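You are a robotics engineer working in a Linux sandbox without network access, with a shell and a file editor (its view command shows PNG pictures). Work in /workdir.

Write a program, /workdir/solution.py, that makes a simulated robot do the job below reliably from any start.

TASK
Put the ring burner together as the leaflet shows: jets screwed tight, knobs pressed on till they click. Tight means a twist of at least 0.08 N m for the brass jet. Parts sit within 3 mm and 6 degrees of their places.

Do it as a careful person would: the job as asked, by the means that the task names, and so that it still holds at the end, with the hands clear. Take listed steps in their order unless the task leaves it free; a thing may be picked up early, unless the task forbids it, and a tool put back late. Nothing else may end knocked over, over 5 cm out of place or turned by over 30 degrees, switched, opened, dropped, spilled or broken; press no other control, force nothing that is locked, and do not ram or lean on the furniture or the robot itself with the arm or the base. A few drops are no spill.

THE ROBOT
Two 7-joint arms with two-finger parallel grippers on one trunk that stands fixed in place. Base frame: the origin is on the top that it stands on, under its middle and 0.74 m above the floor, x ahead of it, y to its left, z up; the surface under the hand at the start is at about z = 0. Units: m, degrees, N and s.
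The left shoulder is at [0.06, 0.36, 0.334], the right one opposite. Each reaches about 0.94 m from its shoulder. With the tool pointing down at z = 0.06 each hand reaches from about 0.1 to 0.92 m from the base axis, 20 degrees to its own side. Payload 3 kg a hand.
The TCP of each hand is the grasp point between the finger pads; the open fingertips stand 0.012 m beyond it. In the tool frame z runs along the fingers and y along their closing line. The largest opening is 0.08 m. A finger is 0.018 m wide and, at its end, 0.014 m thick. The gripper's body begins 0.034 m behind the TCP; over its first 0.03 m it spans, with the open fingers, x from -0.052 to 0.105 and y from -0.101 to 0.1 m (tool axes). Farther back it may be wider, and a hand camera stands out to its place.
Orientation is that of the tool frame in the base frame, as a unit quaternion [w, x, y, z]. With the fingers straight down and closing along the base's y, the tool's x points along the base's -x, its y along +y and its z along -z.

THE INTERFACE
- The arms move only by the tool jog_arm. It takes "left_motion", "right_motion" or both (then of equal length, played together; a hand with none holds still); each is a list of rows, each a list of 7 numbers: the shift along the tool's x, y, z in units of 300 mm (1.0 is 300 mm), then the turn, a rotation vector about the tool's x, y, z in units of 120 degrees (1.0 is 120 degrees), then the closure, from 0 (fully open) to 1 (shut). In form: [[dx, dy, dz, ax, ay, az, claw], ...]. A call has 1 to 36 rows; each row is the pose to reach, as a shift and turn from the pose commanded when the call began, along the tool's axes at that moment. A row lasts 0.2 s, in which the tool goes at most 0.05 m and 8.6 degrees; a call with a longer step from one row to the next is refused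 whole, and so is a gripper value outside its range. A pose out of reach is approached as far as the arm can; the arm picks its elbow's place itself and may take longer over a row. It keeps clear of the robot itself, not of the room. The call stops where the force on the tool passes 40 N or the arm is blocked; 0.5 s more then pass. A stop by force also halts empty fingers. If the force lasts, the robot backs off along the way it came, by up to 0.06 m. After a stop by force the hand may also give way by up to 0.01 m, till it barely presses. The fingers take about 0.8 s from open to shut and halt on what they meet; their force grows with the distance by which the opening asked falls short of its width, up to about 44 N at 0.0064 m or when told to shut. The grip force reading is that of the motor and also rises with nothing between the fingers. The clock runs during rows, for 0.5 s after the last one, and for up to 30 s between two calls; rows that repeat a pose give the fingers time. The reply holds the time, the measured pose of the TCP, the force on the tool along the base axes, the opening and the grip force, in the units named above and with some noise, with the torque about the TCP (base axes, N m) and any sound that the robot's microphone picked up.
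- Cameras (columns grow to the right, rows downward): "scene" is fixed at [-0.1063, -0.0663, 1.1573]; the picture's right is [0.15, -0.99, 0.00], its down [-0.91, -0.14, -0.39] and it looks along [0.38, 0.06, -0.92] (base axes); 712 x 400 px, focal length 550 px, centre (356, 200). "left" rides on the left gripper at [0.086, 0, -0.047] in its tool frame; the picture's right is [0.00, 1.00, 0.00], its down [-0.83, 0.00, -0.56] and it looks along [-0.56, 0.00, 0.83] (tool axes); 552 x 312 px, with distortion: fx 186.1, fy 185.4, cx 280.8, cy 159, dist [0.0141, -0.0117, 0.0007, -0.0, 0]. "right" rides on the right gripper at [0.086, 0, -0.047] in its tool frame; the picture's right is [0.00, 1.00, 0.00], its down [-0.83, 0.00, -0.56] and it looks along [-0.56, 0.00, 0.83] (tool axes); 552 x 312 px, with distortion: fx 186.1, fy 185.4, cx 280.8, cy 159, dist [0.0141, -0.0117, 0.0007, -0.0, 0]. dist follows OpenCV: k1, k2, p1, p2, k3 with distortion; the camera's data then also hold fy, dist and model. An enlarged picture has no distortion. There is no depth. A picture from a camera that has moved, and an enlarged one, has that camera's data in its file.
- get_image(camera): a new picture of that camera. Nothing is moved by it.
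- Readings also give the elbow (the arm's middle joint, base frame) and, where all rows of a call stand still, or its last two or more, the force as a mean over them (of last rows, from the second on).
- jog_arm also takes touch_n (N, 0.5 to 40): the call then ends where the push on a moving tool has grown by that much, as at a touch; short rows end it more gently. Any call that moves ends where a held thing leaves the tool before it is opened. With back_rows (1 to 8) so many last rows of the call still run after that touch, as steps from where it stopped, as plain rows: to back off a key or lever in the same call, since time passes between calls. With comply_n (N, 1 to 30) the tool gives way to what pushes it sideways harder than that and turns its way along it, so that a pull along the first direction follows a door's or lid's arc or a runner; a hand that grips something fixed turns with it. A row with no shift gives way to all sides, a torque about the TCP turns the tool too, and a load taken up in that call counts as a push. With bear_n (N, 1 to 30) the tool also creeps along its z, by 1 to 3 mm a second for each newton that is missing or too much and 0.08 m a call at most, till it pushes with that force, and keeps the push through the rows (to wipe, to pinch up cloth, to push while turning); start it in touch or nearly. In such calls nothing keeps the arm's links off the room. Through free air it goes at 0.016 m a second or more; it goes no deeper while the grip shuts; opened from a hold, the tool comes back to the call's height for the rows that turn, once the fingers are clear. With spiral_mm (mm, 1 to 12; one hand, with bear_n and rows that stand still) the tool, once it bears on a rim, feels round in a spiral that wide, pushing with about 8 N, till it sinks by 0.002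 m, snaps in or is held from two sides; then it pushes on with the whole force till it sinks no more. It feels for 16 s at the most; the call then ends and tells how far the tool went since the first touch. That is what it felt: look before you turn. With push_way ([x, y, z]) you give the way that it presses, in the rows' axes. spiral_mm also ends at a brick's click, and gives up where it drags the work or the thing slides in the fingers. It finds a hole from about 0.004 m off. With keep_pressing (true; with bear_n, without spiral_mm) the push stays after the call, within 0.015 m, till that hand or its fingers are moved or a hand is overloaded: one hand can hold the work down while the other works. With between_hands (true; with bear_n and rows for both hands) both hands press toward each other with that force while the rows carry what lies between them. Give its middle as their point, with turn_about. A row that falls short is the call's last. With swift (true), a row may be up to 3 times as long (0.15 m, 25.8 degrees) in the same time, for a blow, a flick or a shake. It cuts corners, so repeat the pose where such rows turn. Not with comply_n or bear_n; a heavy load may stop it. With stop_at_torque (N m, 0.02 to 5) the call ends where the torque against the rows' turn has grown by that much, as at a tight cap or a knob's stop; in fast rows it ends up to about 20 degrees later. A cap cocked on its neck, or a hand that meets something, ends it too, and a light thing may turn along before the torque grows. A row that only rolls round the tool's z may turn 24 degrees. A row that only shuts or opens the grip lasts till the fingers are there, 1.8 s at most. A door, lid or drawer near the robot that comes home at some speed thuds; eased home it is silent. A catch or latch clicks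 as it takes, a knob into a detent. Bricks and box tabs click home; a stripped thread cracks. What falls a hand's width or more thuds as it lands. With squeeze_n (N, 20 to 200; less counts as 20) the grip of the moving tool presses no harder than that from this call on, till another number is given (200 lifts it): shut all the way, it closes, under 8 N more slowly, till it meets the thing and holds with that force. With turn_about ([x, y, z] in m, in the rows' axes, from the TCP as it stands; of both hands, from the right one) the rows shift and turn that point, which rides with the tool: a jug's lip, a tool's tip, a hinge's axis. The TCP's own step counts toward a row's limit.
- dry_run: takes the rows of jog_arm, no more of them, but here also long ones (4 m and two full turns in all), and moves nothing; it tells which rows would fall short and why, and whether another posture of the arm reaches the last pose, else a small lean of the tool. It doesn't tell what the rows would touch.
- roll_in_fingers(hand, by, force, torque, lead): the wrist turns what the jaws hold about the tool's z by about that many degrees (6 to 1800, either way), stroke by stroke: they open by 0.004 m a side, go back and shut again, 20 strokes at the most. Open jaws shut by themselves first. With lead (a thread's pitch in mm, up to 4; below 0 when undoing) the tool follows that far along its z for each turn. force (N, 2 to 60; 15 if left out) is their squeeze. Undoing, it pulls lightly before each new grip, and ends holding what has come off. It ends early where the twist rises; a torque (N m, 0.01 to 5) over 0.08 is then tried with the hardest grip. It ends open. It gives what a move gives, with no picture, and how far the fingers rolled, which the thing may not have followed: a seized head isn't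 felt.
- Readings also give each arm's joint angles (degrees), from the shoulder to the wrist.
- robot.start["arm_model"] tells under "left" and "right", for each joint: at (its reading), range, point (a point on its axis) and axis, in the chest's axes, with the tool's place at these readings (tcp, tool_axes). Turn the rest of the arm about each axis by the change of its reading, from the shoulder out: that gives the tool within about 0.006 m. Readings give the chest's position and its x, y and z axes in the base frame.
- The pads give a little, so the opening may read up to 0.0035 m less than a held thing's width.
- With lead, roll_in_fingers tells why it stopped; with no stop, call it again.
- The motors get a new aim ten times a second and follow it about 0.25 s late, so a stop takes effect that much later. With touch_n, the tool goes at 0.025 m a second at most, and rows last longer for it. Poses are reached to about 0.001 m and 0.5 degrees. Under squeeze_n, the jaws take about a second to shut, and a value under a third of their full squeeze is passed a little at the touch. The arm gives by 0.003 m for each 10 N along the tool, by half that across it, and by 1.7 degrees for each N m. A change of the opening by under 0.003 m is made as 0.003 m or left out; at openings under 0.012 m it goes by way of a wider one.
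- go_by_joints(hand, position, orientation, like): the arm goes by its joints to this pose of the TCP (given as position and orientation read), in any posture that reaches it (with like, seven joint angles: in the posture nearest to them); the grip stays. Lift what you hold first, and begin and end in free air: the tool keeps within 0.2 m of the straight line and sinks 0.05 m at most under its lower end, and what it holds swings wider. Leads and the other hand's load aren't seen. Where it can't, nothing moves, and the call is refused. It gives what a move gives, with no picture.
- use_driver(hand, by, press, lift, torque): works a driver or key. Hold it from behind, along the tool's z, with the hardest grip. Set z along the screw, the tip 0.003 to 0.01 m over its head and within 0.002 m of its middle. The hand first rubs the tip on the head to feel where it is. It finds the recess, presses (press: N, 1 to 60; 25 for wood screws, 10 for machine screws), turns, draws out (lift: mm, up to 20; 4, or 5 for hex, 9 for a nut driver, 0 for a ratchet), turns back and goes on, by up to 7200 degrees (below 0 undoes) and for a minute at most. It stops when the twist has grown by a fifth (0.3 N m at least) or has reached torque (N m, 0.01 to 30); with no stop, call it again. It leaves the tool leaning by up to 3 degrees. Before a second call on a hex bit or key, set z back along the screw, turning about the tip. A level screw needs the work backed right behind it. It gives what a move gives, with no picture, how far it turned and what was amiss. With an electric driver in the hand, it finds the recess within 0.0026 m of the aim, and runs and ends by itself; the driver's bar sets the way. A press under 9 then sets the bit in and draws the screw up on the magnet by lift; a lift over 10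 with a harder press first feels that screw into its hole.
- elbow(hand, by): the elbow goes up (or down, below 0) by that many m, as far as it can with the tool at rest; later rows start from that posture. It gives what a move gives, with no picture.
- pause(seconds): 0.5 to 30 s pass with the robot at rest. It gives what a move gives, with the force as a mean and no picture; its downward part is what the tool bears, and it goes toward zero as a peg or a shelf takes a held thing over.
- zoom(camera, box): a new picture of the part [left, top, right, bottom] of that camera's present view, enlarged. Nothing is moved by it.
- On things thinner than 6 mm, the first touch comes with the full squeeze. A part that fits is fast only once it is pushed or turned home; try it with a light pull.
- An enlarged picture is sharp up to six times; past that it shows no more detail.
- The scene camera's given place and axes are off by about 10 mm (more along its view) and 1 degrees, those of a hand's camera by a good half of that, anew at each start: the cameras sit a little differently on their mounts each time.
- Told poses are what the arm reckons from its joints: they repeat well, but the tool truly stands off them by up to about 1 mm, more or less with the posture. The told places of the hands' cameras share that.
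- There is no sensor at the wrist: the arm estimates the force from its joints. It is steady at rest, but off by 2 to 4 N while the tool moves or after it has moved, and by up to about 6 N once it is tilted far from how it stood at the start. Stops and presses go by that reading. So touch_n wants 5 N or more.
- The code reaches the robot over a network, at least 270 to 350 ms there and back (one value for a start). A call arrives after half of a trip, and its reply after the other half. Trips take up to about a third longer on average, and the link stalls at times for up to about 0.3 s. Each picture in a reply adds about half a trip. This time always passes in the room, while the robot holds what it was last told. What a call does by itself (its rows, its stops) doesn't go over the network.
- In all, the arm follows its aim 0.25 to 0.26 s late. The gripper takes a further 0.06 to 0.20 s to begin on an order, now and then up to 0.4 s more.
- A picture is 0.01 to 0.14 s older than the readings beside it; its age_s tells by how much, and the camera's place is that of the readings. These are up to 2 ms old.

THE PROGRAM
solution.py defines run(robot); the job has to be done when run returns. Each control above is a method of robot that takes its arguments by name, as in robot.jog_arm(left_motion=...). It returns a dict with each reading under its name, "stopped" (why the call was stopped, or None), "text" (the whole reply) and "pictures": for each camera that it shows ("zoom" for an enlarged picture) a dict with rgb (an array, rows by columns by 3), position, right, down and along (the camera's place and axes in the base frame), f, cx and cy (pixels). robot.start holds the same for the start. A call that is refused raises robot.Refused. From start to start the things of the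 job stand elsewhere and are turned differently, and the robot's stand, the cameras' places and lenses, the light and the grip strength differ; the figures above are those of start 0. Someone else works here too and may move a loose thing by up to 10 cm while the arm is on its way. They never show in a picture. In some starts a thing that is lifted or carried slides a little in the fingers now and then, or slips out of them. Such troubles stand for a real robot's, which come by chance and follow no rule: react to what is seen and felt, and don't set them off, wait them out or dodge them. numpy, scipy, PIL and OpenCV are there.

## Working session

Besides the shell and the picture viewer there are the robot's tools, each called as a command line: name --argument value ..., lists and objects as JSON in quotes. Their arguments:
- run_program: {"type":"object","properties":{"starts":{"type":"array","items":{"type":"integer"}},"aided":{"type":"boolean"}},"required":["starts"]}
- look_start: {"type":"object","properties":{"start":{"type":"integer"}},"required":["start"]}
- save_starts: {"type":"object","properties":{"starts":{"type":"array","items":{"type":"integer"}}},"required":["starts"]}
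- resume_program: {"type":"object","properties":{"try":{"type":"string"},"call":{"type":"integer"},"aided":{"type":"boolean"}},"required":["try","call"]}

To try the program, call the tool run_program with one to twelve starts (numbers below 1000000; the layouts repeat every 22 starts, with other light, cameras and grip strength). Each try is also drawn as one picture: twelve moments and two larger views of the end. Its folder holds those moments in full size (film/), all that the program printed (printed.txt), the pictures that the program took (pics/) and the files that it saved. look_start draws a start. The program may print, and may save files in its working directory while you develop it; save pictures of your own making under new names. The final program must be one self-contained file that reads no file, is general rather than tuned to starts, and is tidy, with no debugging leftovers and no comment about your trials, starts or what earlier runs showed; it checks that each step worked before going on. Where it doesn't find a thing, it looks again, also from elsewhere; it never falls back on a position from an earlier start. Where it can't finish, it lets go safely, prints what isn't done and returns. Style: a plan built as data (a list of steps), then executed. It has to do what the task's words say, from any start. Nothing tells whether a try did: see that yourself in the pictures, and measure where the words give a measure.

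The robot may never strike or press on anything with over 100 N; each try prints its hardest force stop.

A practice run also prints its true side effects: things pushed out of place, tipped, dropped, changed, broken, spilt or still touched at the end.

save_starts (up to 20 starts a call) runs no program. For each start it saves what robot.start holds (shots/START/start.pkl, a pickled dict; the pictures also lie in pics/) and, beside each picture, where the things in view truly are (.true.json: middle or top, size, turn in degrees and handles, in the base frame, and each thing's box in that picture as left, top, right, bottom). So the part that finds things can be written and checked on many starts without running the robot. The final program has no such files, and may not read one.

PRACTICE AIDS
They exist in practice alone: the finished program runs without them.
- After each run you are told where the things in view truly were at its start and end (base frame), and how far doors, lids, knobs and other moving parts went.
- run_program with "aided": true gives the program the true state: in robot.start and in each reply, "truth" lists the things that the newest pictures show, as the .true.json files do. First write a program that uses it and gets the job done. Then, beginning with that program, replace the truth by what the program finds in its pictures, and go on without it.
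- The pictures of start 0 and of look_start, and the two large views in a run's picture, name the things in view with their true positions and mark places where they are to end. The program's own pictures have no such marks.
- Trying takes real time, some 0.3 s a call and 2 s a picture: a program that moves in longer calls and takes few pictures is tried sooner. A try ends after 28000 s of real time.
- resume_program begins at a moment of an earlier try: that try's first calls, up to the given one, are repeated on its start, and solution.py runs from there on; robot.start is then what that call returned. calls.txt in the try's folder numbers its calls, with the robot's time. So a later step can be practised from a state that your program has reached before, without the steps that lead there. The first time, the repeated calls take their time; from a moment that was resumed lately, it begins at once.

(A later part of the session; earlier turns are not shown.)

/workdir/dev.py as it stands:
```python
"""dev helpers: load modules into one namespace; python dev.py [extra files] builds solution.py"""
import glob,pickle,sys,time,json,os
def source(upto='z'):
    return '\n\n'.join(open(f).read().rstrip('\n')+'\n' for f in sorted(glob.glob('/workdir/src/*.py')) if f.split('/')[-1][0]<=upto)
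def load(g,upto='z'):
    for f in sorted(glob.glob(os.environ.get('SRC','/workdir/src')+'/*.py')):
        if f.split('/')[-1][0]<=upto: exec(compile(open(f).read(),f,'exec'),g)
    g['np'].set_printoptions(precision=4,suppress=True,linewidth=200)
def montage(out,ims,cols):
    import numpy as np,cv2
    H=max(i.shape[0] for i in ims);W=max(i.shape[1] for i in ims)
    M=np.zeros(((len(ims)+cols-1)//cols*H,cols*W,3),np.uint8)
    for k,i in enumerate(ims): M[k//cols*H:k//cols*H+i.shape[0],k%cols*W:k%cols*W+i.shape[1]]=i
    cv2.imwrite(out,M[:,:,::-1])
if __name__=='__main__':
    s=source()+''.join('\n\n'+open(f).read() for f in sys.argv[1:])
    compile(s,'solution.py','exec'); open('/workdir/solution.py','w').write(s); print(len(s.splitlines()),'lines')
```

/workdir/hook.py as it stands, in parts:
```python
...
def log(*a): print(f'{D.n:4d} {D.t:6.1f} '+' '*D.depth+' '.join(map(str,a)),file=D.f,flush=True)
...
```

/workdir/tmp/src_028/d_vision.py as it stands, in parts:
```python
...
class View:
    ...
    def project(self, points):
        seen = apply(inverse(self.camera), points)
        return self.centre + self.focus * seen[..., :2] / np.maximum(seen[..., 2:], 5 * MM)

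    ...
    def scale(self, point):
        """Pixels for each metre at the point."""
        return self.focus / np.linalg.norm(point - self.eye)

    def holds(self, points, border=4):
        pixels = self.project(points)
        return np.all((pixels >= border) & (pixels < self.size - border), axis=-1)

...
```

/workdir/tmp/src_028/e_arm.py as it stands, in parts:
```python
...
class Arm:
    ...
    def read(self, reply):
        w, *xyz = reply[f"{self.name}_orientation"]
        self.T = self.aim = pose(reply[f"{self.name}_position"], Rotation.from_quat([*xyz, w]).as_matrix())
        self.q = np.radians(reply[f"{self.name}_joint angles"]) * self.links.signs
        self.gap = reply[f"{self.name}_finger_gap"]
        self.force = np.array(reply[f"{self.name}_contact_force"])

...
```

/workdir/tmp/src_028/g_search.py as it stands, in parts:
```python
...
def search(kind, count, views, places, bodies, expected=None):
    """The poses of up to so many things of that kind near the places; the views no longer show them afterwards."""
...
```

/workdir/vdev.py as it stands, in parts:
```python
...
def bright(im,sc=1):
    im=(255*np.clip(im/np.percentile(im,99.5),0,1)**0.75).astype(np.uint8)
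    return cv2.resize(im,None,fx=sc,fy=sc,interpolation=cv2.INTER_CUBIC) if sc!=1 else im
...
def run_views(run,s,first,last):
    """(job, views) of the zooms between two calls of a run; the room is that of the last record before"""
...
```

```bash
cd /workdir; cat src/g_search.py
```

```text
# ---------------------------------------------------------------- finding things

CELL = 20 * MM
# A way of resting: the orientation, how many degrees the tilt may be off it, how much to believe in it,
# and whether it takes something to lean on.
Attitude = namedtuple("Attitude", "R play belief leaning", defaults=(False,))
Guess = namedtuple("Guess", "score T attitude")
LEVEL, OVERTURNED = Attitude(np.eye(3), 0.3, 1.0), Attitude(turn(Y, 180), 3, 0.75)


def attitudes(R, step, *traits):
    return [Attitude(turn(Z, yaw) @ R, *traits) for yaw in range(0, 360, step)]


def round_attitudes(lying):
    """Those of a small round part whose axis has that tilt when it lies on its side."""
    return (LEVEL, OVERTURNED, *attitudes(turn(Y, 20), 45, 8, 0.92, True),
            *attitudes(turn(Y, 44), 45, 8, 0.88, True), *attitudes(turn(Y, lying), 15, 4, 1.0))


RING_ATTITUDES = (LEVEL, OVERTURNED, *attitudes(turn(Y, 6), 90, 4, 0.9, True))
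# A pan support stands, lies on a face, or rests on its back, on its top or on both its ends.
SUPPORT_ATTITUDES = (*attitudes(np.eye(3), 12, 0.4, 1), *attitudes(turn(X, 90), 12, 4, 0.8),
                     *attitudes(turn(X, -90), 12, 4, 0.8), *attitudes(turn(Y, 90), 12, 2, 0.7),
                     *attitudes(turn(Y, 180), 12, 2, 0.55), *attitudes(turn(Y, -63.3), 12, 2, 0.7))


def find_frame(views):
    """Roughly where the frame stands, from the pattern of its brass studs and stems."""
    marks = []
    for view in views:
        _, _, stats, middles = cv2.connectedComponentsWithStats(view.colours["brass"].astype(np.uint8))
        for area, point in zip(stats[1:, cv2.CC_STAT_AREA], view.cast(middles[1:], 40 * MM)):
            if 150 < area / (MM * view.scale(point)) ** 2 < 900:
                marks.append(point * (1, 1, 0))
    pattern, guesses = np.c_[STUDS + STEMS, np.zeros(5)] * MM, []
    for a, b in itertools.permutations(marks, 2):
        if abs(np.linalg.norm(b - a) - np.linalg.norm(pattern[2] - pattern[1])) < 12 * MM:
            T = pose((a + b) / 2, np.c_[np.cross(unit(b - a), Z), unit(b - a), Z])
            guesses.append((cKDTree(marks).query(apply(T, pattern))[0].max(), shifted(T, BOARD_TOP * Z)))
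    miss, T = min(guesses, key=lambda guess: guess[0], default=(np.inf, None))
    return T if miss < 14 * MM else None


def floors(places, bodies):
    """The points above these places of the table on which something could rest."""
    columns = np.insert(places, 2, 0, axis=1)[:, None] + np.arange(-1, 150, 2)[:, None] * MM * Z
    solid = (clearance(columns[..., None, :], bodies) < 0) | (columns[..., 2] < 0)
    top = solid[:, :-8] & ~np.any([solid[:, k:k - 8 or None] for k in range(1, 9)], axis=0)
    return columns[:, :-8][top] + MM * Z


def resting(shape, R, point):
    """The pose with that orientation in which the shape rests above the point."""
    return pose(point - (*R[:2] @ shape.middle, (shape.creases[0] @ R[2]).min()), R)


def holder_under(T):
    """The pose of the holder in which a pan support stands at T."""
    return resting(HOLDER, swing(T[:3, 2], Z) @ T[:3, :3], np.r_[T[:2, 3], BOARD_TOP])


def guesses(kind, views, spots):
    """Scored first guesses at the poses of things of that kind that rest near the spots."""
    shape, hints = kind.shape, [view.hints(kind.colour) for view in views]
    probes = shape.skin()[::len(shape.skin()) // 40]
    for attitude in kind.attitudes:
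        rest = resting(shape, attitude.R, np.zeros(3))
        shown, hinted = np.zeros((2, len(spots), len(views)), bool)
        for index, (view, away) in enumerate(zip(views, hints)):
            near = view.holds(spots, -shape.radius * view.scale(view.cast(view.centre, 0)))
            points = spots[near, None] + apply(rest, probes)
            inside = view.holds(points)
            columns, rows = np.moveaxis(np.clip(view.project(points), 0, view.size - 1).astype(int), -1, 0)
            close = away[rows, columns] < 0.7 * CELL * view.focus / np.linalg.norm(points - view.eye, axis=-1)
            shown[near, index] = inside.mean(1) > 0.4
            hinted[near, index] = shown[near, index] & ((close & inside).sum(1) > 0.8 * inside.sum(1))
        for index in np.flatnonzero(hinted.sum(1) > 0.3 * shown.sum(1)):
            T, score = slide(shape, shifted(rest, spots[index]), itertools.compress(views, hinted[index]), 0.55 * CELL)
            yield Guess(score * attitude.belief, T, attitude)


def showing(views, shape, T):
    return [view for view in views if view.holds(apply(T, shape.creases[0][::20])).mean() > 0.3]


def headroom(shape, T, bodies):
    """How far a pose floats above what could carry it; below zero where it sinks in."""
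    skin = apply(T, shape.skin())
    return np.minimum(clearance(skin, bodies), skin[..., 2].min(-1))


def steadiness(shape, T, bodies, leaning):
    """How believable a rest is: the middle has to be over the points that carry it, and a leaning thing propped up."""
    skin = apply(T, shape.skin())
    gaps = np.minimum(clearance(skin[:, None], bodies), skin[:, 2])
    feet = skin[gaps < gaps.min() + 1.5 * MM + 0.04 * shape.radius] - apply(T, shape.middle)
    overhang = -(feet @ circle(1, 0, 0.2)[0].T).max(0).min()
    return 0.65 if leaning and np.ptp(feet[:, 2]) < 5 * MM else np.interp(overhang, (MM, 5 * MM), (1, 0.65))


def settle(kind, guess, views, bodies):
    """Fits a guess to the views, resting on something; gives the fitted guess and the share of its edges seen."""
    shape, play, views = kind.shape, guess.attitude.play, showing(views, kind.shape, guess.T)
    T = fit(shape, guess.T, views, certainty((8, 8, 0.5 + 0.3 * play), (play, play, 10)), bodies)[0]
    if play > 1:
        T = fit(shape, shifted(T, -headroom(shape, T, bodies) * Z), views, certainty((8, 8, 0.5), (play, play, 10)),
                bodies, reaches=(1.6, 0.9, 0.5))[0]
    share, count, cover = agreement(shape, T, views, bodies, kind.colour)
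    share *= abs(headroom(shape, T, bodies)) < 4 * MM
    belief = guess.attitude.belief * steadiness(shape, T, bodies, guess.attitude.leaning)
    return Guess(share * np.sqrt(count) * belief, T, guess.attitude), share * min(1.0, cover / 0.6)


def unlike(kind, A, B):
    degrees = angle(A[:3, 2], B[:3, 2]) if len(kind.turns) > 1 else apart(A, B)[1]
    return degrees > 17 or abs(A[2, 3] - B[2, 3]) > 6 * MM


def turned_right(kind, T, views, bodies):
    """Settles a round thing's turn about its axis: by its holes, or else with its y axis level."""
    shape, axis = kind.shape, T[:3, 2] * (-1 if kind.reversible and T[2, 2] < 0 else 1)
    if shape.bores and views:
        views = showing(views, shape, T)
        T = max((T @ mm(R=turn(Z, degrees)) for degrees in range(0, 180, 2)), key=lambda U: slide(shape, U, views, 0)[1])
        return fit(shape, T, views, certainty((2, 2, 0.5), (0.5, 0.5, 3)), bodies)[0]
    if len(kind.turns) <= 2:
        return T
    heading = np.degrees(np.arctan2(axis[1], axis[0])) if np.hypot(*axis[:2]) > 0.02 else 0
    R = swing(turn(Z, heading) @ turn(Y, angle(axis, Z)) @ Z, axis) @ turn(Z, heading) @ turn(Y, angle(axis, Z))
    return pose(apply(T, shape.middle * Z) - R @ (shape.middle * Z), R)


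def explain(views, kind, T):
    for view in views:
        if view.holds(apply(T, kind.shape.creases[0])).any():
            view.explain(kind.shape, T, {"grey": ["black"], "black": []}.get(kind.colour, [kind.colour]))


def search(kind, count, views, places, bodies, expected=None):
    """The poses of up to so many things of that kind near the places; the views no longer show them afterwards."""
    shape, bodies, found, misses = kind.shape, list(bodies), [], 0
    spots = np.vstack([floors(places + step, bodies) - (*step, 0) for step in CELL * square(1)[[1, 3, 4, 5, 7]]])
    ranked = sorted(guesses(kind, views, np.unique(spots.round(4), axis=0)), key=lambda guess: -guess.score)
    ranked = [guess for guess in ranked if guess.score > 0]
    if expected is not None:
        nearest = min(kind.attitudes, key=lambda attitude: angle(attitude.R[:, 2], expected[:3, 2]))
        ranked.append(Guess(0, expected, nearest._replace(belief=1.1 * nearest.belief)))
    while ranked and len(found) < count and misses < 6:
        middles = np.array([apply(guess.T, shape.middle) for guess in ranked])
        near = np.linalg.norm(middles - middles[0], axis=1) < min(shape.radius, 25 * MM)
        rivals = []
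        for guess in itertools.compress(ranked, near):
            if guess.T is expected or (len(rivals) < 7 and guess.score > 0.6 * ranked[0].score
                                       and all(unlike(kind, guess.T, rival.T) for rival in rivals)):
                rivals.append(guess)
        ranked = list(itertools.compress(ranked, ~near))
        best, share = max((settle(kind, rival, views, bodies) for rival in rivals), key=lambda pair: pair[0].score)
        if share < (0.3 if kind.colour == "grey" else 0.18):
            misses += 1
            continue
        found.append(turned_right(kind, best.T, views, bodies))
        bodies.append((shape, found[-1]))
        explain(views, kind, found[-1])
        ranked = [guess for guess in ranked if clearance(apply(guess.T, shape.skin()[::7]), bodies[-1:]) > 0]
    return found
```

```bash
cd /workdir; ls runs/028_start99/film runs/028_start109/film; ls runs/028_start99/pics | tail -5; ls runs/028_start99/pics | wc -l; cat vw; sed -n 70,200p vdev.py
```

```text
runs/028_start109/film:
00_0s.png
01_36s.png
02_63s.png
03_104s.png
04_156s.png
05_225s.png
06_375s.png
07_593s.png
08_787s.png
09_1122s.png
10_1336s.png
11_1514s.png

runs/028_start99/film:
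00_0s.png
01_34s.png
02_69s.png
03_108s.png
04_186s.png
05_349s.png
06_513s.png
07_766s.png
08_1046s.png
09_1308s.png
10_1529s.png
11_1769s.png
861_zoom.png
862_zoom.json
862_zoom.png
863_zoom.json
863_zoom.png
732
#!/usr/bin/env python
# vw run start:n start:n ...  (n = call numbers, or a tag)
exec(open('/workdir/vdev.py').read())
recs=[]
for a in sys.argv[2:]:
    if ':' not in a: continue
    s,w=a.split(':'); recs+=[r for r in records(sys.argv[1],int(s)) if str(r['n']) in w.split(',') or r['tag'] in w.split(',')]
sheet(recs[:12],'/workdir/tmp/v.png',2 if len(recs)<5 else 3,plain='plain' in sys.argv)
        for p in pickle.load(open(f'/workdir/runs/{run}_start0/log.pkl','rb')):
            if p['f']<200: continue
            p=dict(p,T=np.eye(4),q=Room.parked(arms[p['hand']])); out.setdefault(p['tag'],[]).append(mkview(p,arms))
    return out,Fs

import json,glob
def records(run,s):
    R=pickle.load(open(f'/workdir/runs/{run}_start{s}/views.pkl','rb'))
    ref=[int(l.split()[0]) for l in open(f'/workdir/runs/{run}_start{s}/log.txt') if 'REFUSED' in l]
    for r in R: r['dir']=f'/workdir/runs/{run}_start{s}'; r['s']=s; r['m']=r['n']-sum(k<=r['n'] for k in ref)
    return R
def replay(r,back=0):
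    """(job,arm,view) of a logged record; back: an earlier picture at the same pose"""
    rb=Rb(); rb.start=pickle.load(open(f'/workdir/data/survey{r["s"]%22}.pkl','rb'))['start']; job=Job(rb,build_plan()); room=job.room; arm=room.arms[r['hand']=='right']
    arm.T,arm.q,arm.gap,arm.mount=r['T'],r['q'],r['gap'],r['mount']; room.other(arm).q=r['oq']; room.frame=r['frame']; room.board=r.get('board',r['frame']); room.holders=r['holders']
    room.things=[Thing(KINDS[k],T,f) for k,T,f in r['things']]
    if r['held']: arm.held=Thing(KINDS[r['held'][0]],None); arm.held_at=r['held'][1]
    zs=[int(l.split()[0]) for l in open(r['dir']+'/calls.txt') if 'zoom' in l]; fs=sorted(glob.glob(r['dir']+'/pics/*_zoom.json'),key=lambda f:int(f.split('/')[-1].split('_')[0]))
    f=fs[sum(z<=r['m'] for z in zs)-1-back]; p=json.load(open(f)); p['rgb']=cv2.imread(f[:-4]+'png')[:,:,::-1].copy()
    v=View(p,arm); v.rgb=p['rgb']; return job,arm,v
def sheet(recs,out,cols=3,sc=1,plain=False):
    ims=[]
    for r in recs:
        job,arm,v=replay(r,1 if r['tag']=='seat' else 0)
        im=overlay(v,[(KINDS[r['kind']].shape,r['pose'])] if r['pose'] is not None and not plain else [],sc).copy()
        cv2.putText(im,f"{r['s']}:{r['n']} {r['tag']} {r['kind']}",(4,14),0,0.5,(255,255,0)); ims.append(im)
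    dev.montage(out,ims,cols)
def topdown(room,out,centre=(0.36,-0.1),half=0.7,extra=(),size=900):
    im=np.full((size,size,3),255,np.uint8); P=[]
    for sh,T in list(room.bodies())+list(extra):
        if sh is WALL: continue
        p=apply(T,sh.skin(4*MM if sh not in(BOARD,LEAFLET) else 12*MM)); P.append(p[(p[:,2]<0.25)&(p[:,2]>-0.001)])
    P=np.vstack(P); P=P[np.argsort(P[:,2])]; col=cv2.applyColorMap((np.clip(P[:,2]/0.14,0,1)*255).astype(np.uint8)[:,None],cv2.COLORMAP_JET)[:,0]
    uv=np.c_[(centre[1]-P[:,1])/half,(centre[0]-P[:,0])/half]*size/2+size/2
    for (u,v),c in zip(uv.astype(int),col): cv2.circle(im,(int(u),int(v)),max(1,int(0.002/half*size/2)),tuple(map(int,c)),-1)
    if out: cv2.imwrite(out,im)
    return im

import re
def run_views(run,s,first,last):
    """(job, views) of the zooms between two calls of a run; the room is that of the last record before"""
    R=records(run,s); r=[x for x in R if x['n']<first][-1]; job,_,_=replay(r); room=job.room
    for a in room.arms:
        a.mount=[x for x in R if x['hand']==a.name][0]['mount']; a.held=None
    d=r['dir']; zs=[int(l.split()[0]) for l in open(d+'/calls.txt') if 'zoom' in l]
    fs=sorted(glob.glob(d+'/pics/*_zoom.json'),key=lambda f:int(f.split('/')[-1].split('_')[0]))
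    qs={}
    for l in open(d+'/log.txt'):
        m=re.match(r'\s*(\d+)\s+\S+\s+\. go_b (\w).* q(\S+) off',l)
        if m: qs[int(m[1])]=(m[2],np.radians([float(x) for x in m[3].split(',')]))
    V=[]
    for n,f in zip(zs,fs):
        if first<=n<=last:
            h,q=qs[max(k for k in qs if k<n)]; a=room.arms[h=='r']; a.q=q*a.links.signs; a.gap=0.08
            p=json.load(open(f)); p['rgb']=cv2.imread(f[:-4]+'png')[:,:,::-1].copy(); v=View(p,a); v.rgb=p['rgb']; v.n=n; V.append(v)
    return job,V
```

View /workdir/runs/028_start99/film.png

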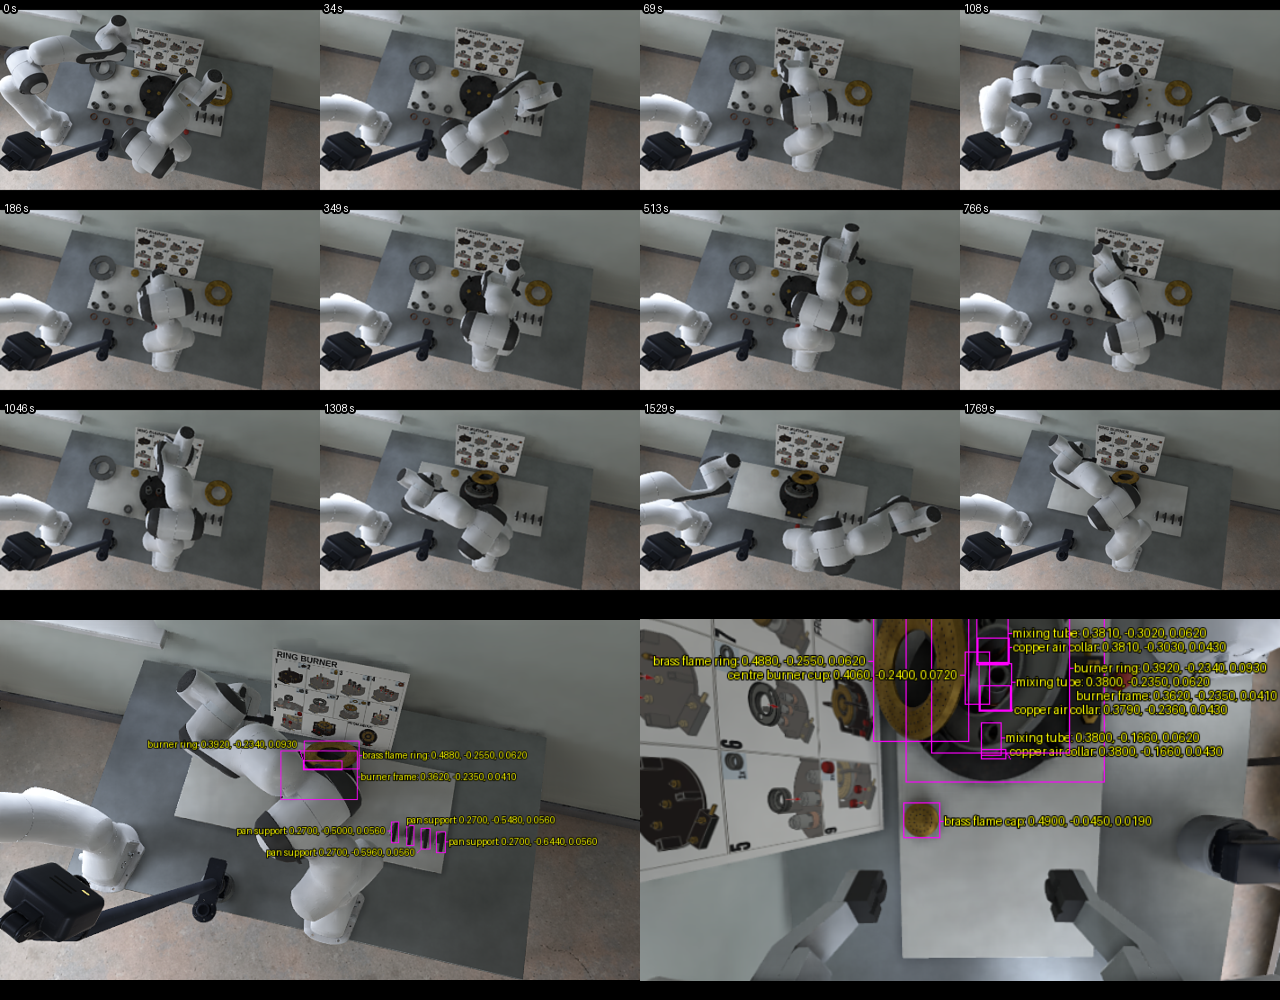

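View /workdir/runs/028_start109/film.png

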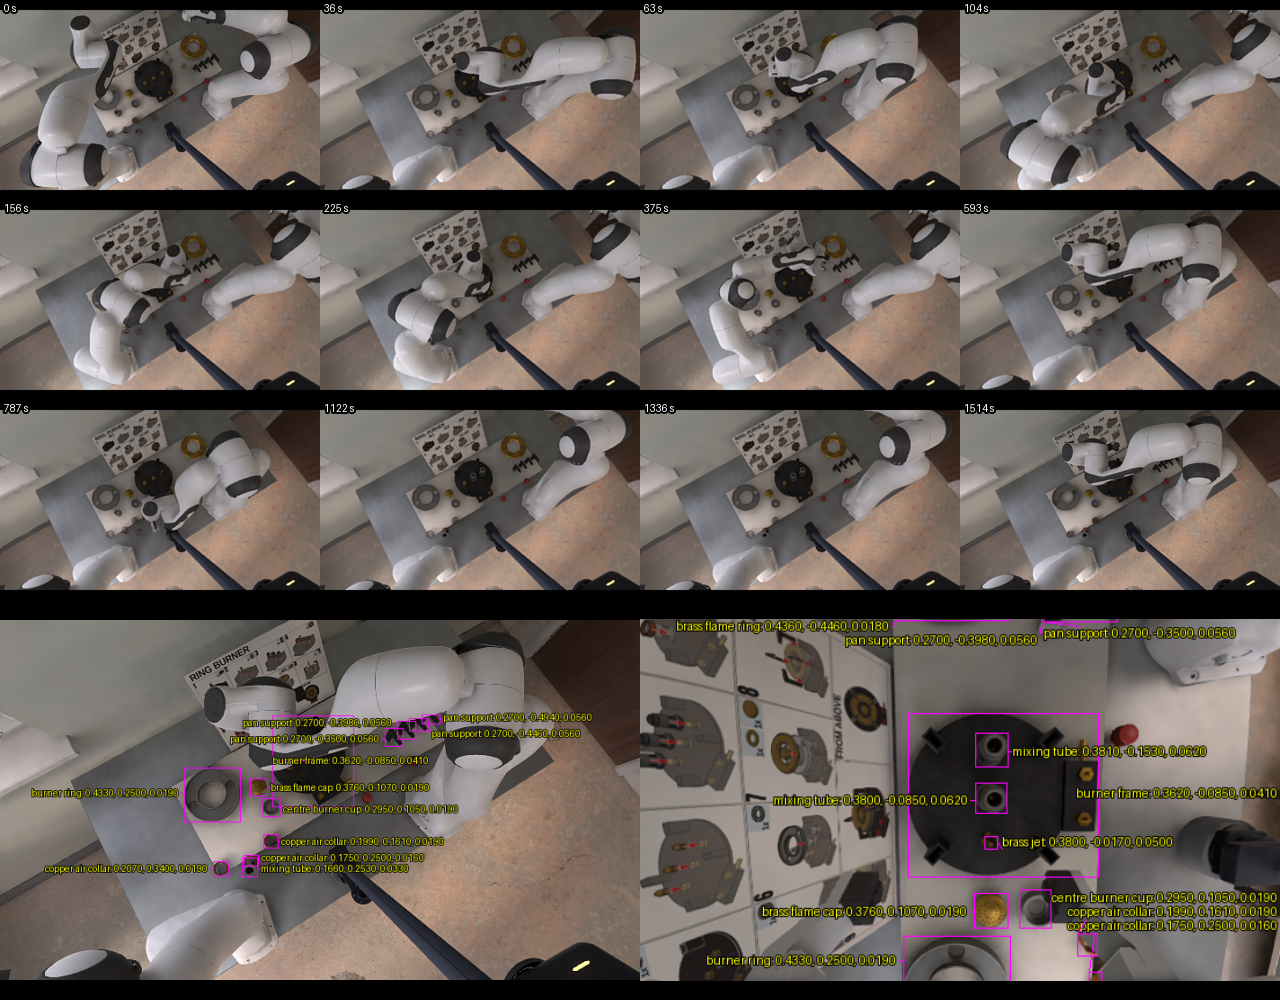

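```bash
cd /workdir; python - <<'EOF'
import glob,re,collections
C=collections.Counter(); n=0; ns=0
for d in sorted(glob.glob('runs/0[12][0-9]_start*')):
    r=int(d[5:8])
    if r not in (18,19,20,22,23,25,28): continue
    try: L=open(d+'/log.txt').read().split('\n')
    except: continue
    n+=1; ok='put together' in open(d+'/printed.txt').read(); last=None; any_=False
    for i,l in enumerate(L):
        if re.match(r'\s*\d+\s+\S+\s+\. ',l): prev,last=last,l
        m=re.search(r'! the (.*) slipped',l)
        if m and 'slipped' not in L[i-1]:
            pos=re.search(r'\(([-\d. ]+)\) t',last)[1]; C[m[1]]+=1; any_=True
            print(d[5:],'OK ' if ok else 'BAD',m[1].ljust(12),re.search(r'\. (\S+)',last)[1],[round(float(x)) for x in pos.split()])
    ns+=any_
print(n,ns,C)
EOF
```

```text
018_start22 OK  jet          jog_ [415, -245, 140]
018_start22 OK  collar       jog_ [295, 415, 55]
018_start22 OK  flame cap    jog_ [395, 176, 63]
018_start23 BAD cup          jog_ [304, 94, 55]
018_start23 BAD pan support  go_b [371, -443, 279]
018_start26 OK  jet          jog_ [381, -60, 70]
018_start26 OK  jet          jog_ [322, -78, 185]
019_start39 OK  jet          jog_ [381, 75, 73]
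019_start39 OK  collar       jog_ [249, 436, 186]
019_start43 OK  jet          jog_ [355, -302, 61]
020_start44 BAD jet          jog_ [504, -202, 60]
020_start44 BAD tube         jog_ [141, -47, 76]
020_start44 BAD collar       jog_ [278, 242, 62]
020_start44 BAD pan support  jog_ [293, -397, 123]
020_start46 OK  jet          jog_ [442, -441, 181]
020_start46 OK  jet          jog_ [402, -405, 172]
020_start46 OK  pan support  jog_ [292, -549, 125]
020_start47 OK  jet          jog_ [345, -302, 137]
020_start47 OK  cup          jog_ [294, 56, 185]
020_start47 OK  burner ring  jog_ [492, 189, 171]
020_start47 OK  pan support  go_b [394, -367, 303]
020_start50 BAD tube         jog_ [378, 222, 85]
020_start53 BAD jet          jog_ [390, -220, 62]
020_start53 BAD tube         jog_ [260, 187, 213]
020_start53 BAD tube         jog_ [147, 168, 199]
020_start55 BAD tube         jog_ [228, 46, 213]
020_start55 BAD pan support  jog_ [291, -546, 198]
022_start43 OK  flame cap    jog_ [376, 108, 116]
022_start44 OK  jet          jog_ [320, 191, 61]
022_start47 OK  jet          jog_ [465, -287, 61]
022_start53 OK  jet          jog_ [329, -221, 101]
022_start53 OK  tube         jog_ [396, -239, 86]
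022_start55 OK  jet          go_b [425, -401, 188]
023_start72 OK  tube         jog_ [390, 173, 194]
023_start72 OK  tube         go_b [406, 157, 196]
023_start72 OK  pan support  jog_ [290, -300, 123]
023_start86 OK  jet          go_b [394, -169, 186]
023_start87 BAD burner ring  jog_ [365, 250, 180]
023_start87 BAD pan support  go_b [292, -251, 252]
025_start43 OK  collar       jog_ [179, 244, 166]
025_start68 OK  tube         jog_ [212, 0, 154]
025_start70 OK  collar       jog_ [145, -37, 160]
025_start82 OK  tube         jog_ [168, 286, 80]
028_start102 OK  collar       jog_ [128, -140, 149]
028_start102 OK  pan support  jog_ [295, -597, 200]
028_start102 OK  pan support  go_b [235, -652, 232]
028_start109 BAD jet          jog_ [478, -264, 63]
028_start109 BAD tube         jog_ [130, 179, 195]
028_start120 OK  jet          jog_ [424, -396, 158]
028_start131 OK  jet          jog_ [427, -254, 150]
028_start82 OK  flame cap    jog_ [474, 63, 166]
028_start82 OK  knob         jog_ [297, 25, 60]
028_start99 BAD tube         jog_ [229, 46, 160]
028_start99 BAD flame ring   go_b [463, -238, 190]
82 29 Counter({'jet': 18, 'tube': 12, 'pan support': 9, 'collar': 6, 'flame cap': 3, 'cup': 2, 'burner ring': 2, 'knob': 1, 'flame ring': 1})
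```

```bash
cd /workdir; export OMP_NUM_THREADS=1 OPENBLAS_NUM_THREADS=1; cat > tmp/t73.py <<'EOF'
exec(open('/workdir/vdev.py').read())
run,s,a,b=sys.argv[1],*map(int,sys.argv[2:5]); P=np.array(eval(sys.argv[5])); r=float(sys.argv[6])
job,V=run_views(run,s,a,b); ims=[]
for v in V:
    if v.holds(P[None]).all():
        c=v.project(P).astype(int); h=int(r*v.scale(P)); im=cv2.copyMakeBorder(bright(v.rgb),h,h,h,h,cv2.BORDER_CONSTANT)[c[1]:c[1]+2*h,c[0]:c[0]+2*h]
        im=cv2.resize(im,(300,300),interpolation=cv2.INTER_CUBIC); cv2.putText(im,str(v.n),(4,14),0,0.5,(255,255,0)); ims.append(im)
print(len(ims)); dev.montage('/workdir/tmp/v.png',ims[:12],4)
EOF
python tmp/t73.py 028 109 332 440 "(0.168,0.252,0.025)" 0.06; cp tmp/v.png tmp/v1.png; python tmp/t73.py 028 99 501 604 "(0.43,-0.24,0.07)" 0.16; cat src/d_vision.py
```

```text
6
6
# ---------------------------------------------------------------- pictures

HUES = {"red": (-20, 9), "copper": (9, 30), "brass": (30, 60)}
MARGIN = 32
GRID = 1.5 * MM


def square(count):
    """All whole steps in a plane up to that many each way."""
    return np.indices((2 * count + 1,) * 2).reshape(2, -1).T - count


def blurred(image, sigma):
    return cv2.GaussianBlur(image, (0, 0), sigma)


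class View:
    """A picture of a hand camera, reduced to its edges and its colours."""

    def __init__(self, picture, arm):
        axes = Rotation.from_matrix(np.c_[picture["right"], picture["down"], picture["along"]]).as_matrix()
        self.told, self.arm, self.gap = pose(picture["position"], axes), arm, arm.gap
        self.tool = self.told @ inverse(CAMERA)
        self.focus, self.centre = picture["f"], np.array([picture["cx"], picture["cy"]]) - 0.5
        self.size = np.array(picture["rgb"].shape[1::-1])
        self.hand = [(FINGER, self.tool @ T) for T in finger_places(arm.gap)] + [(PALM, self.tool)]
        self.balls = arm.links.balls(arm.q)[UPPER_BALLS]
        image = blurred(picture["rgb"].astype(np.float32), 1.0)
        self.find_edges(2.2 * image - 1.2 * image.mean(2, keepdims=True))
        self.find_colours(image)
        self.fields = {}

    def find_edges(self, image):
        across, down = (cv2.Sobel(image, -1, dx, 1 - dx, scale=1 / 8) for dx in (1, 0))
        xx, xy, yy = ((a * b).mean(2) for a, b in ((across, across), (across, down), (down, down)))
        slope = np.sqrt((xx + yy + np.hypot(xx - yy, 2 * xy)) / 2)
        heading = np.arctan2(blurred(2 * xy, 1.0), blurred(xx - yy, 1.0)) / 2
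        rows, columns = np.indices(slope.shape, np.float32)
        before, after, far_before, far_after = (
            cv2.remap(slope, columns + step * np.cos(heading), rows + step * np.sin(heading), cv2.INTER_LINEAR,
                      borderMode=cv2.BORDER_REPLICATE) for step in (-1, 1, -3, 3))
        light = np.sqrt(image.mean(2) + 10)
        sharpness = (slope - np.minimum(far_before, far_after)) / light
        grain = np.median(slope / light) + 0.01
        weight = np.clip((sharpness / grain - 1.5) / 4, 0, 1)
        ridge = (slope > before) & (slope >= after) & (weight > 0)
        ridge[:3] = ridge[-3:] = ridge[:, :3] = ridge[:, -3:] = False
        self.headings, self.weights = heading[ridge], weight[ridge]
        offset = (before - after)[ridge] / (2 * (before + after - 2 * slope)[ridge])
        self.edgels = np.c_[columns[ridge] + offset * np.cos(self.headings), rows[ridge] + offset * np.sin(self.headings)]

    def find_colours(self, image):
        hue, saturation, value = cv2.split(cv2.cvtColor(image, cv2.COLOR_RGB2HSV))
        hue = (hue + 180) % 360 - 180
        vivid = (saturation > 0.42) & (saturation * value > 14)
        self.colours = {name: vivid & (hue >= low) & (hue < high) for name, (low, high) in HUES.items()}
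        self.colours["grey"] = ~vivid
        width = int(np.clip(34 * MM * self.scale(self.cast(self.centre, 40 * MM)), 51, 251))
        around = cv2.morphologyEx(value, cv2.MORPH_CLOSE, np.ones((width, width), np.uint8))
        self.colours["black"] = ~vivid & (value < 0.5 * around)

    @property
    def camera(self):
        return self.told @ self.arm.mount

    @property
    def eye(self):
        return self.camera[:3, 3]

    def project(self, points):
        seen = apply(inverse(self.camera), points)
        return self.centre + self.focus * seen[..., :2] / np.maximum(seen[..., 2:], 5 * MM)

    def cast(self, pixels, height):
        """The points at that height which the pixels show."""
        rays = np.insert((pixels - self.centre) / self.focus, 2, 1, axis=-1) @ self.camera[:3, :3].T
        return self.eye + rays * (height - self.eye[2]) / np.minimum(rays[..., 2:], -0.05)

    def scale(self, point):
        """Pixels for each metre at the point."""
        return self.focus / np.linalg.norm(point - self.eye)

    def holds(self, points, border=4):
        pixels = self.project(points)
        return np.all((pixels >= border) & (pixels < self.size - border), axis=-1)

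    def sees(self, points, bodies):
        """Which points are in the picture and not behind the bodies or the robot."""
        seen = self.holds(points)
        way, far = unit(points - self.eye), np.linalg.norm(points - self.eye, axis=1)
        along = np.clip(way @ (self.balls - self.eye).T, 0, far[:, None])
        misses = np.linalg.norm(self.eye + along[..., None] * way[:, None] - self.balls, axis=2)
        seen &= (misses > BALL_RADIUS[UPPER_BALLS]).all(1)
        for shape, T in self.hand + list(bodies):
            back = inverse(T)
            seen[seen] = ~shape.hides(apply(back, points[seen]), apply(back, self.eye))
        return seen

    def outline(self, shape, T, bodies):
        """Points and tangents, in the shape's frame, of those of its edges that this picture can show."""
        thin = max(1, int(2.5 / (shape.step * self.scale(apply(T, shape.middle)))))
        points, tangents = shape.edges(apply(inverse(T), self.eye), thin)
        seen = self.sees(apply(T, points), bodies)
        return points[seen], tangents[seen]

    def draw(self, T, points, tangents):
        """Pixels, normals' headings and foreshortening of a shape's edge points."""
        points, tangents = apply(T, points), tangents @ T[:3, :3].T
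        pixels = self.project(points)
        way = self.project(points + 0.1 * MM * tangents) - pixels
        along = np.sum(tangents * unit(points - self.eye), axis=1)
        return pixels, np.arctan2(-way[:, 0], way[:, 1]), np.sqrt(np.maximum(1 - along ** 2, 0))

    def field(self, cell):
        """The edges on a grid of that many pixels, as complex numbers with their doubled heading."""
        if cell not in self.fields:
            grid = np.zeros((*self.size[::-1], 2), np.float32)
            columns, rows = np.round(self.edgels).astype(int).T
            grid[rows, columns] = self.weights[:, None] * np.c_[np.cos(2 * self.headings), np.sin(2 * self.headings)]
            sigma = 0.3 + 0.6 * cell
            grid = (2.7 * sigma * blurred(grid, sigma))[::cell, ::cell] @ np.array([1, 1j], np.complex64)
            self.fields[cell] = np.pad(grid / np.maximum(1, np.abs(grid)), 2 * MARGIN)
        return self.fields[cell]

    def answers(self, pixels, headings, lengths, cell, shifts):
        """For each shift on the grid, how many of the edge points the picture bears out."""
        field = self.field(cell)
        at = np.clip(np.round(pixels / cell).astype(int) + 2 * MARGIN, MARGIN, np.array(field.shape[::-1]) - MARGIN - 1)
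        strides = np.array([1, field.shape[1]])
        found = field.ravel()[at @ strides + (shifts @ strides)[:, None]]
        return (found @ (lengths * np.exp(-2j * headings)).astype(np.complex64)).real

    def matches(self, shape, T, outline, reach):
        """Pairs the picture's edges with a shape's: the outline's index, the error in pixels, the weight, the slope."""
        pixels, headings, _ = self.draw(T, *outline)
        points, scale = apply(T, outline[0]), self.scale(apply(T, shape.middle))
        reach, spacing = max(reach * scale, 1.3), max(shape.step * scale, 2.5)
        near = np.all((self.edgels > pixels.min(0) - reach) & (self.edgels < pixels.max(0) + reach), axis=1)
        edgels, found = self.edgels[near], self.headings[near]
        lever = 1.2 * np.hypot(reach, spacing)
        tree = cKDTree(np.c_[pixels, lever * np.cos(2 * headings), lever * np.sin(2 * headings)])
        index = tree.query(np.c_[edgels, lever * np.cos(2 * found), lever * np.sin(2 * found)], 4)[1]
        normals = np.c_[np.cos(headings), np.sin(headings)]
        offsets = edgels[:, None] - pixels[index]
        errors = np.sum(offsets * normals[index], axis=2)
        aside = np.maximum(np.sum(offsets ** 2, axis=2) - errors ** 2, 0) / spacing ** 2
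        misfit = (errors / reach) ** 2 + aside ** 2 + (2 * np.sin(found[:, None] - headings[index])) ** 2
        best = np.arange(len(index)), misfit.argmin(1)
        weights = self.weights[near] * np.maximum(1 - misfit[best], 0) ** 2 / (2 + 20 * (0.1 * MM * scale) ** 2)
        slopes = np.stack([np.sum((self.project(points + 1e-5 * way) - pixels) * normals, axis=1) / 1e-5
                           for way in np.eye(3)], -1)
        return index[best], errors[best], weights, slopes[index[best]]

    def covered(self, shape, T):
        """The pixels on or close to the shape."""
        pixels = np.indices(self.size[::-1] // 4)[::-1].reshape(2, -1).T * 4 + 1.5
        hit = shape.hides(apply(inverse(T), self.cast(pixels, -20 * MM)), apply(inverse(T), self.eye))
        hit = cv2.dilate(hit.reshape(self.size[::-1] // 4).astype(np.uint8), np.ones((3, 3)))
        return cv2.resize(hit, tuple(map(int, self.size)), interpolation=cv2.INTER_NEAREST) > 0

    def vivid(self):
        """The pixels in or next to a patch of a vivid colour."""
        patches = cv2.morphologyEx(np.any([self.colours[name] for name in HUES], axis=0).astype(np.uint8),
                                   cv2.MORPH_OPEN, np.ones((5, 5)))
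        return cv2.dilate(patches, np.ones((7, 7))) > 0

    def explain(self, shape, T, colours=(), spared=False):
        """Takes out what a known body accounts for: its edges, and all that has its colours within its outline."""
        pixels, headings, _ = self.draw(T, *shape.edges(apply(inverse(T), self.eye)))
        reach = max(2.0, 0.8 * shape.step * self.scale(apply(T, shape.middle)))
        known = cKDTree(np.c_[pixels, reach * np.cos(2 * headings), reach * np.sin(2 * headings)])
        keep = known.query(np.c_[self.edgels, reach * np.cos(2 * self.headings), reach * np.sin(2 * self.headings)],
                           distance_upper_bound=reach)[0] > reach
        spared, at = np.broadcast_to(spared, self.size[::-1]), tuple(np.round(self.edgels).astype(int).T[::-1])
        covered = self.covered(shape, T) & ~spared if colours else None
        for name in colours:
            keep &= (cv2.dilate(self.colours[name].astype(np.uint8), np.ones((3, 3))) & covered)[at] == 0
            self.colours[name] = self.colours[name] & ~covered
        keep |= spared[at]
        self.edgels, self.headings, self.weights = self.edgels[keep], self.headings[keep], self.weights[keep]
        self.fields = {}

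    def hints(self, colour):
        """For each pixel, how many pixels away something of that colour is."""
        mask = self.colours[colour].astype(np.uint8)
        if colour == "grey":
            edges = np.zeros(mask.shape, np.float32)
            edges[tuple(np.round(self.edgels).astype(int).T[::-1])] = self.weights ** 2
            scale = MM * self.scale(self.cast(self.centre, 0))
            mask &= blurred(edges, 6 * scale) * scale > 0.04
        return cv2.distanceTransform(1 - cv2.morphologyEx(mask, cv2.MORPH_OPEN, np.ones((4, 4))), cv2.DIST_L2, 3)


def slide(shape, T, views, reach):
    """The level shift of a pose within reach that the views bear out best, and its score."""
    middle, count = apply(T, shape.middle), 0
    shifts = np.insert(square(int(reach / GRID) + 1) * GRID, 2, 0, axis=1)
    scores = np.zeros(len(shifts))
    for view in views:
        cell = max(1, int(round(GRID * view.scale(middle))))
        pixels, headings, lengths = view.draw(T, *shape.sketch(apply(inverse(T), view.eye)))
        steps = np.clip(np.round((view.project(middle + shifts) - view.project(middle)) / cell), -MARGIN, MARGIN)
        scores += view.answers(pixels, headings, lengths, cell, steps.astype(int))
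        count += lengths.sum()
    return shifted(T, shifts[scores.argmax()]), scores.max() / np.sqrt(count)


def certainty(shift, degrees, axes=np.eye(3)):
    """The information matrix of a pose known to so many mm and degrees along and about the axes."""
    spread = np.r_[np.broadcast_to(shift, 3) * MM, np.radians(np.broadcast_to(degrees, 3))]
    frame = np.kron(np.eye(2), axes)
    return frame @ np.diag(spread ** -2.0) @ frame.T


def offset(shape, T, origin):
    """The step, as shift of the middle and turn, from the pose origin to T."""
    return np.r_[apply(T, shape.middle) - apply(origin, shape.middle), spin_vector(T[:3, :3] @ origin[:3, :3].T)]


def fit(shape, T, views, prior, bodies=(), expected=None, reaches=(3, 1.6, 0.9, 0.5)):
    """Draws a pose onto the views' edges while the prior holds it to the expected one; also gives its information."""
    expected, drawn_at = T if expected is None else expected, None
    for reach in reaches:
        for _ in range(6):
            if drawn_at is None or apart(T, drawn_at)[0] > 3 * MM or apart(T, drawn_at)[1] > 4:
                outlines, drawn_at = [(view, view.outline(shape, T, bodies)) for view in views], T
            H, g = prior.copy(), -prior @ offset(shape, T, expected)
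            for view, outline in outlines:
                if len(outline[0]) > 12:
                    index, errors, weights, slopes = view.matches(shape, T, outline, reach * MM)
                    J = np.c_[slopes, np.cross((outline[0][index] - shape.middle) @ T[:3, :3].T, slopes)]
                    H, g = H + J.T @ (J * weights[:, None]), g + J.T @ (weights * errors)
            step = 1.3 * np.linalg.solve(H, g)
            T = shifted(turned(T, spin(step[3:]), apply(T, shape.middle)), step[:3])
            if np.linalg.norm(step[:3]) + shape.radius * np.linalg.norm(step[3:]) < 0.08 * reach * MM:
                break
    return T, H


def agreement(shape, T, views, bodies=(), colour=None):
    """The share of a shape's edge points that the views bear out, their number, and how often it is taken in."""
    hits = total = cover = 0.0
    for view in views:
        points, tangents = shape.edges(apply(inverse(T), view.eye), thin=2)
        seen = view.sees(apply(T, points), bodies)
        if seen.sum() > 5:
            cell = max(1, int(round(0.45 * MM * view.scale(apply(T, shape.middle)))))
            pixels, headings, lengths = view.draw(T, points[seen], tangents[seen])
            borne_out = view.answers(pixels, headings, lengths, cell, square(1)).max()
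            hits += borne_out * (tint(shape, T, view, bodies, colour) if colour else 1)
            total += lengths.sum()
            cover += seen.mean()
    return hits / max(total, 1), total, cover


def tint(shape, T, view, bodies, colour):
    """The share of the shape's visible surface that has the colour."""
    points = shape.skin()[::max(1, len(shape.skin()) // 150)]
    points = apply(T, points[~shape.hides(points, apply(inverse(T), view.eye))])
    columns, rows = np.round(view.project(points[view.sees(points, bodies)])).astype(int).T
    return min(1.0, view.colours[colour][rows, columns].mean() / 0.65) if len(rows) else 1.0


def calibrate(arm, views, frame_at):
    """Sets the arm's camera mount from several views of the frame, and gives the frame's pose."""

    def unpack(x):
        return pose(x[:3], spin(x[3:6])), pose((*x[6:8], BOARD_TOP), spin(x[8] * Z))

    def residuals(x, sightings):
        mount, frame = unpack(x)
        return np.concatenate([W @ offset(FRAME, told @ mount @ T, frame) for told, T, W in sightings]
                              + [x[:3] / (8 * MM), x[3:6] / 0.015])

    for reach, depths in (30, range(-24, 25, 4)), (6, (0,)), (2, (0,)):
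        sightings = []
        for view in views:
            T = max((slide(FRAME, shifted(frame_at, depth * MM * Z), [view], reach * MM) for depth in depths),
                    key=lambda found: found[1])[0]
            T, H = fit(FRAME, T, [view], certainty(10, (1, 1, 3)), reaches=(6, 4, 2.5, 1.5, 0.9, 0.5))
            if agreement(FRAME, T, [view])[0] > 0.3:
                spread = np.linalg.inv(H) + np.linalg.inv(certainty(0.4, 0.06))
                sightings.append((view.told, inverse(view.camera) @ T, np.linalg.cholesky(np.linalg.inv(spread)).T))
        if len(sightings) < 3:
            raise Setback(f"the {arm.name} camera did not make out the frame")
        start = np.r_[np.zeros(6), frame_at[:2, 3], spin_vector(frame_at[:3, :3])[2]]
        arm.mount, frame_at = unpack(least_squares(residuals, start, args=(sightings,), x_scale=MM,
                                                   loss="soft_l1", f_scale=2).x)
    return frame_at
```

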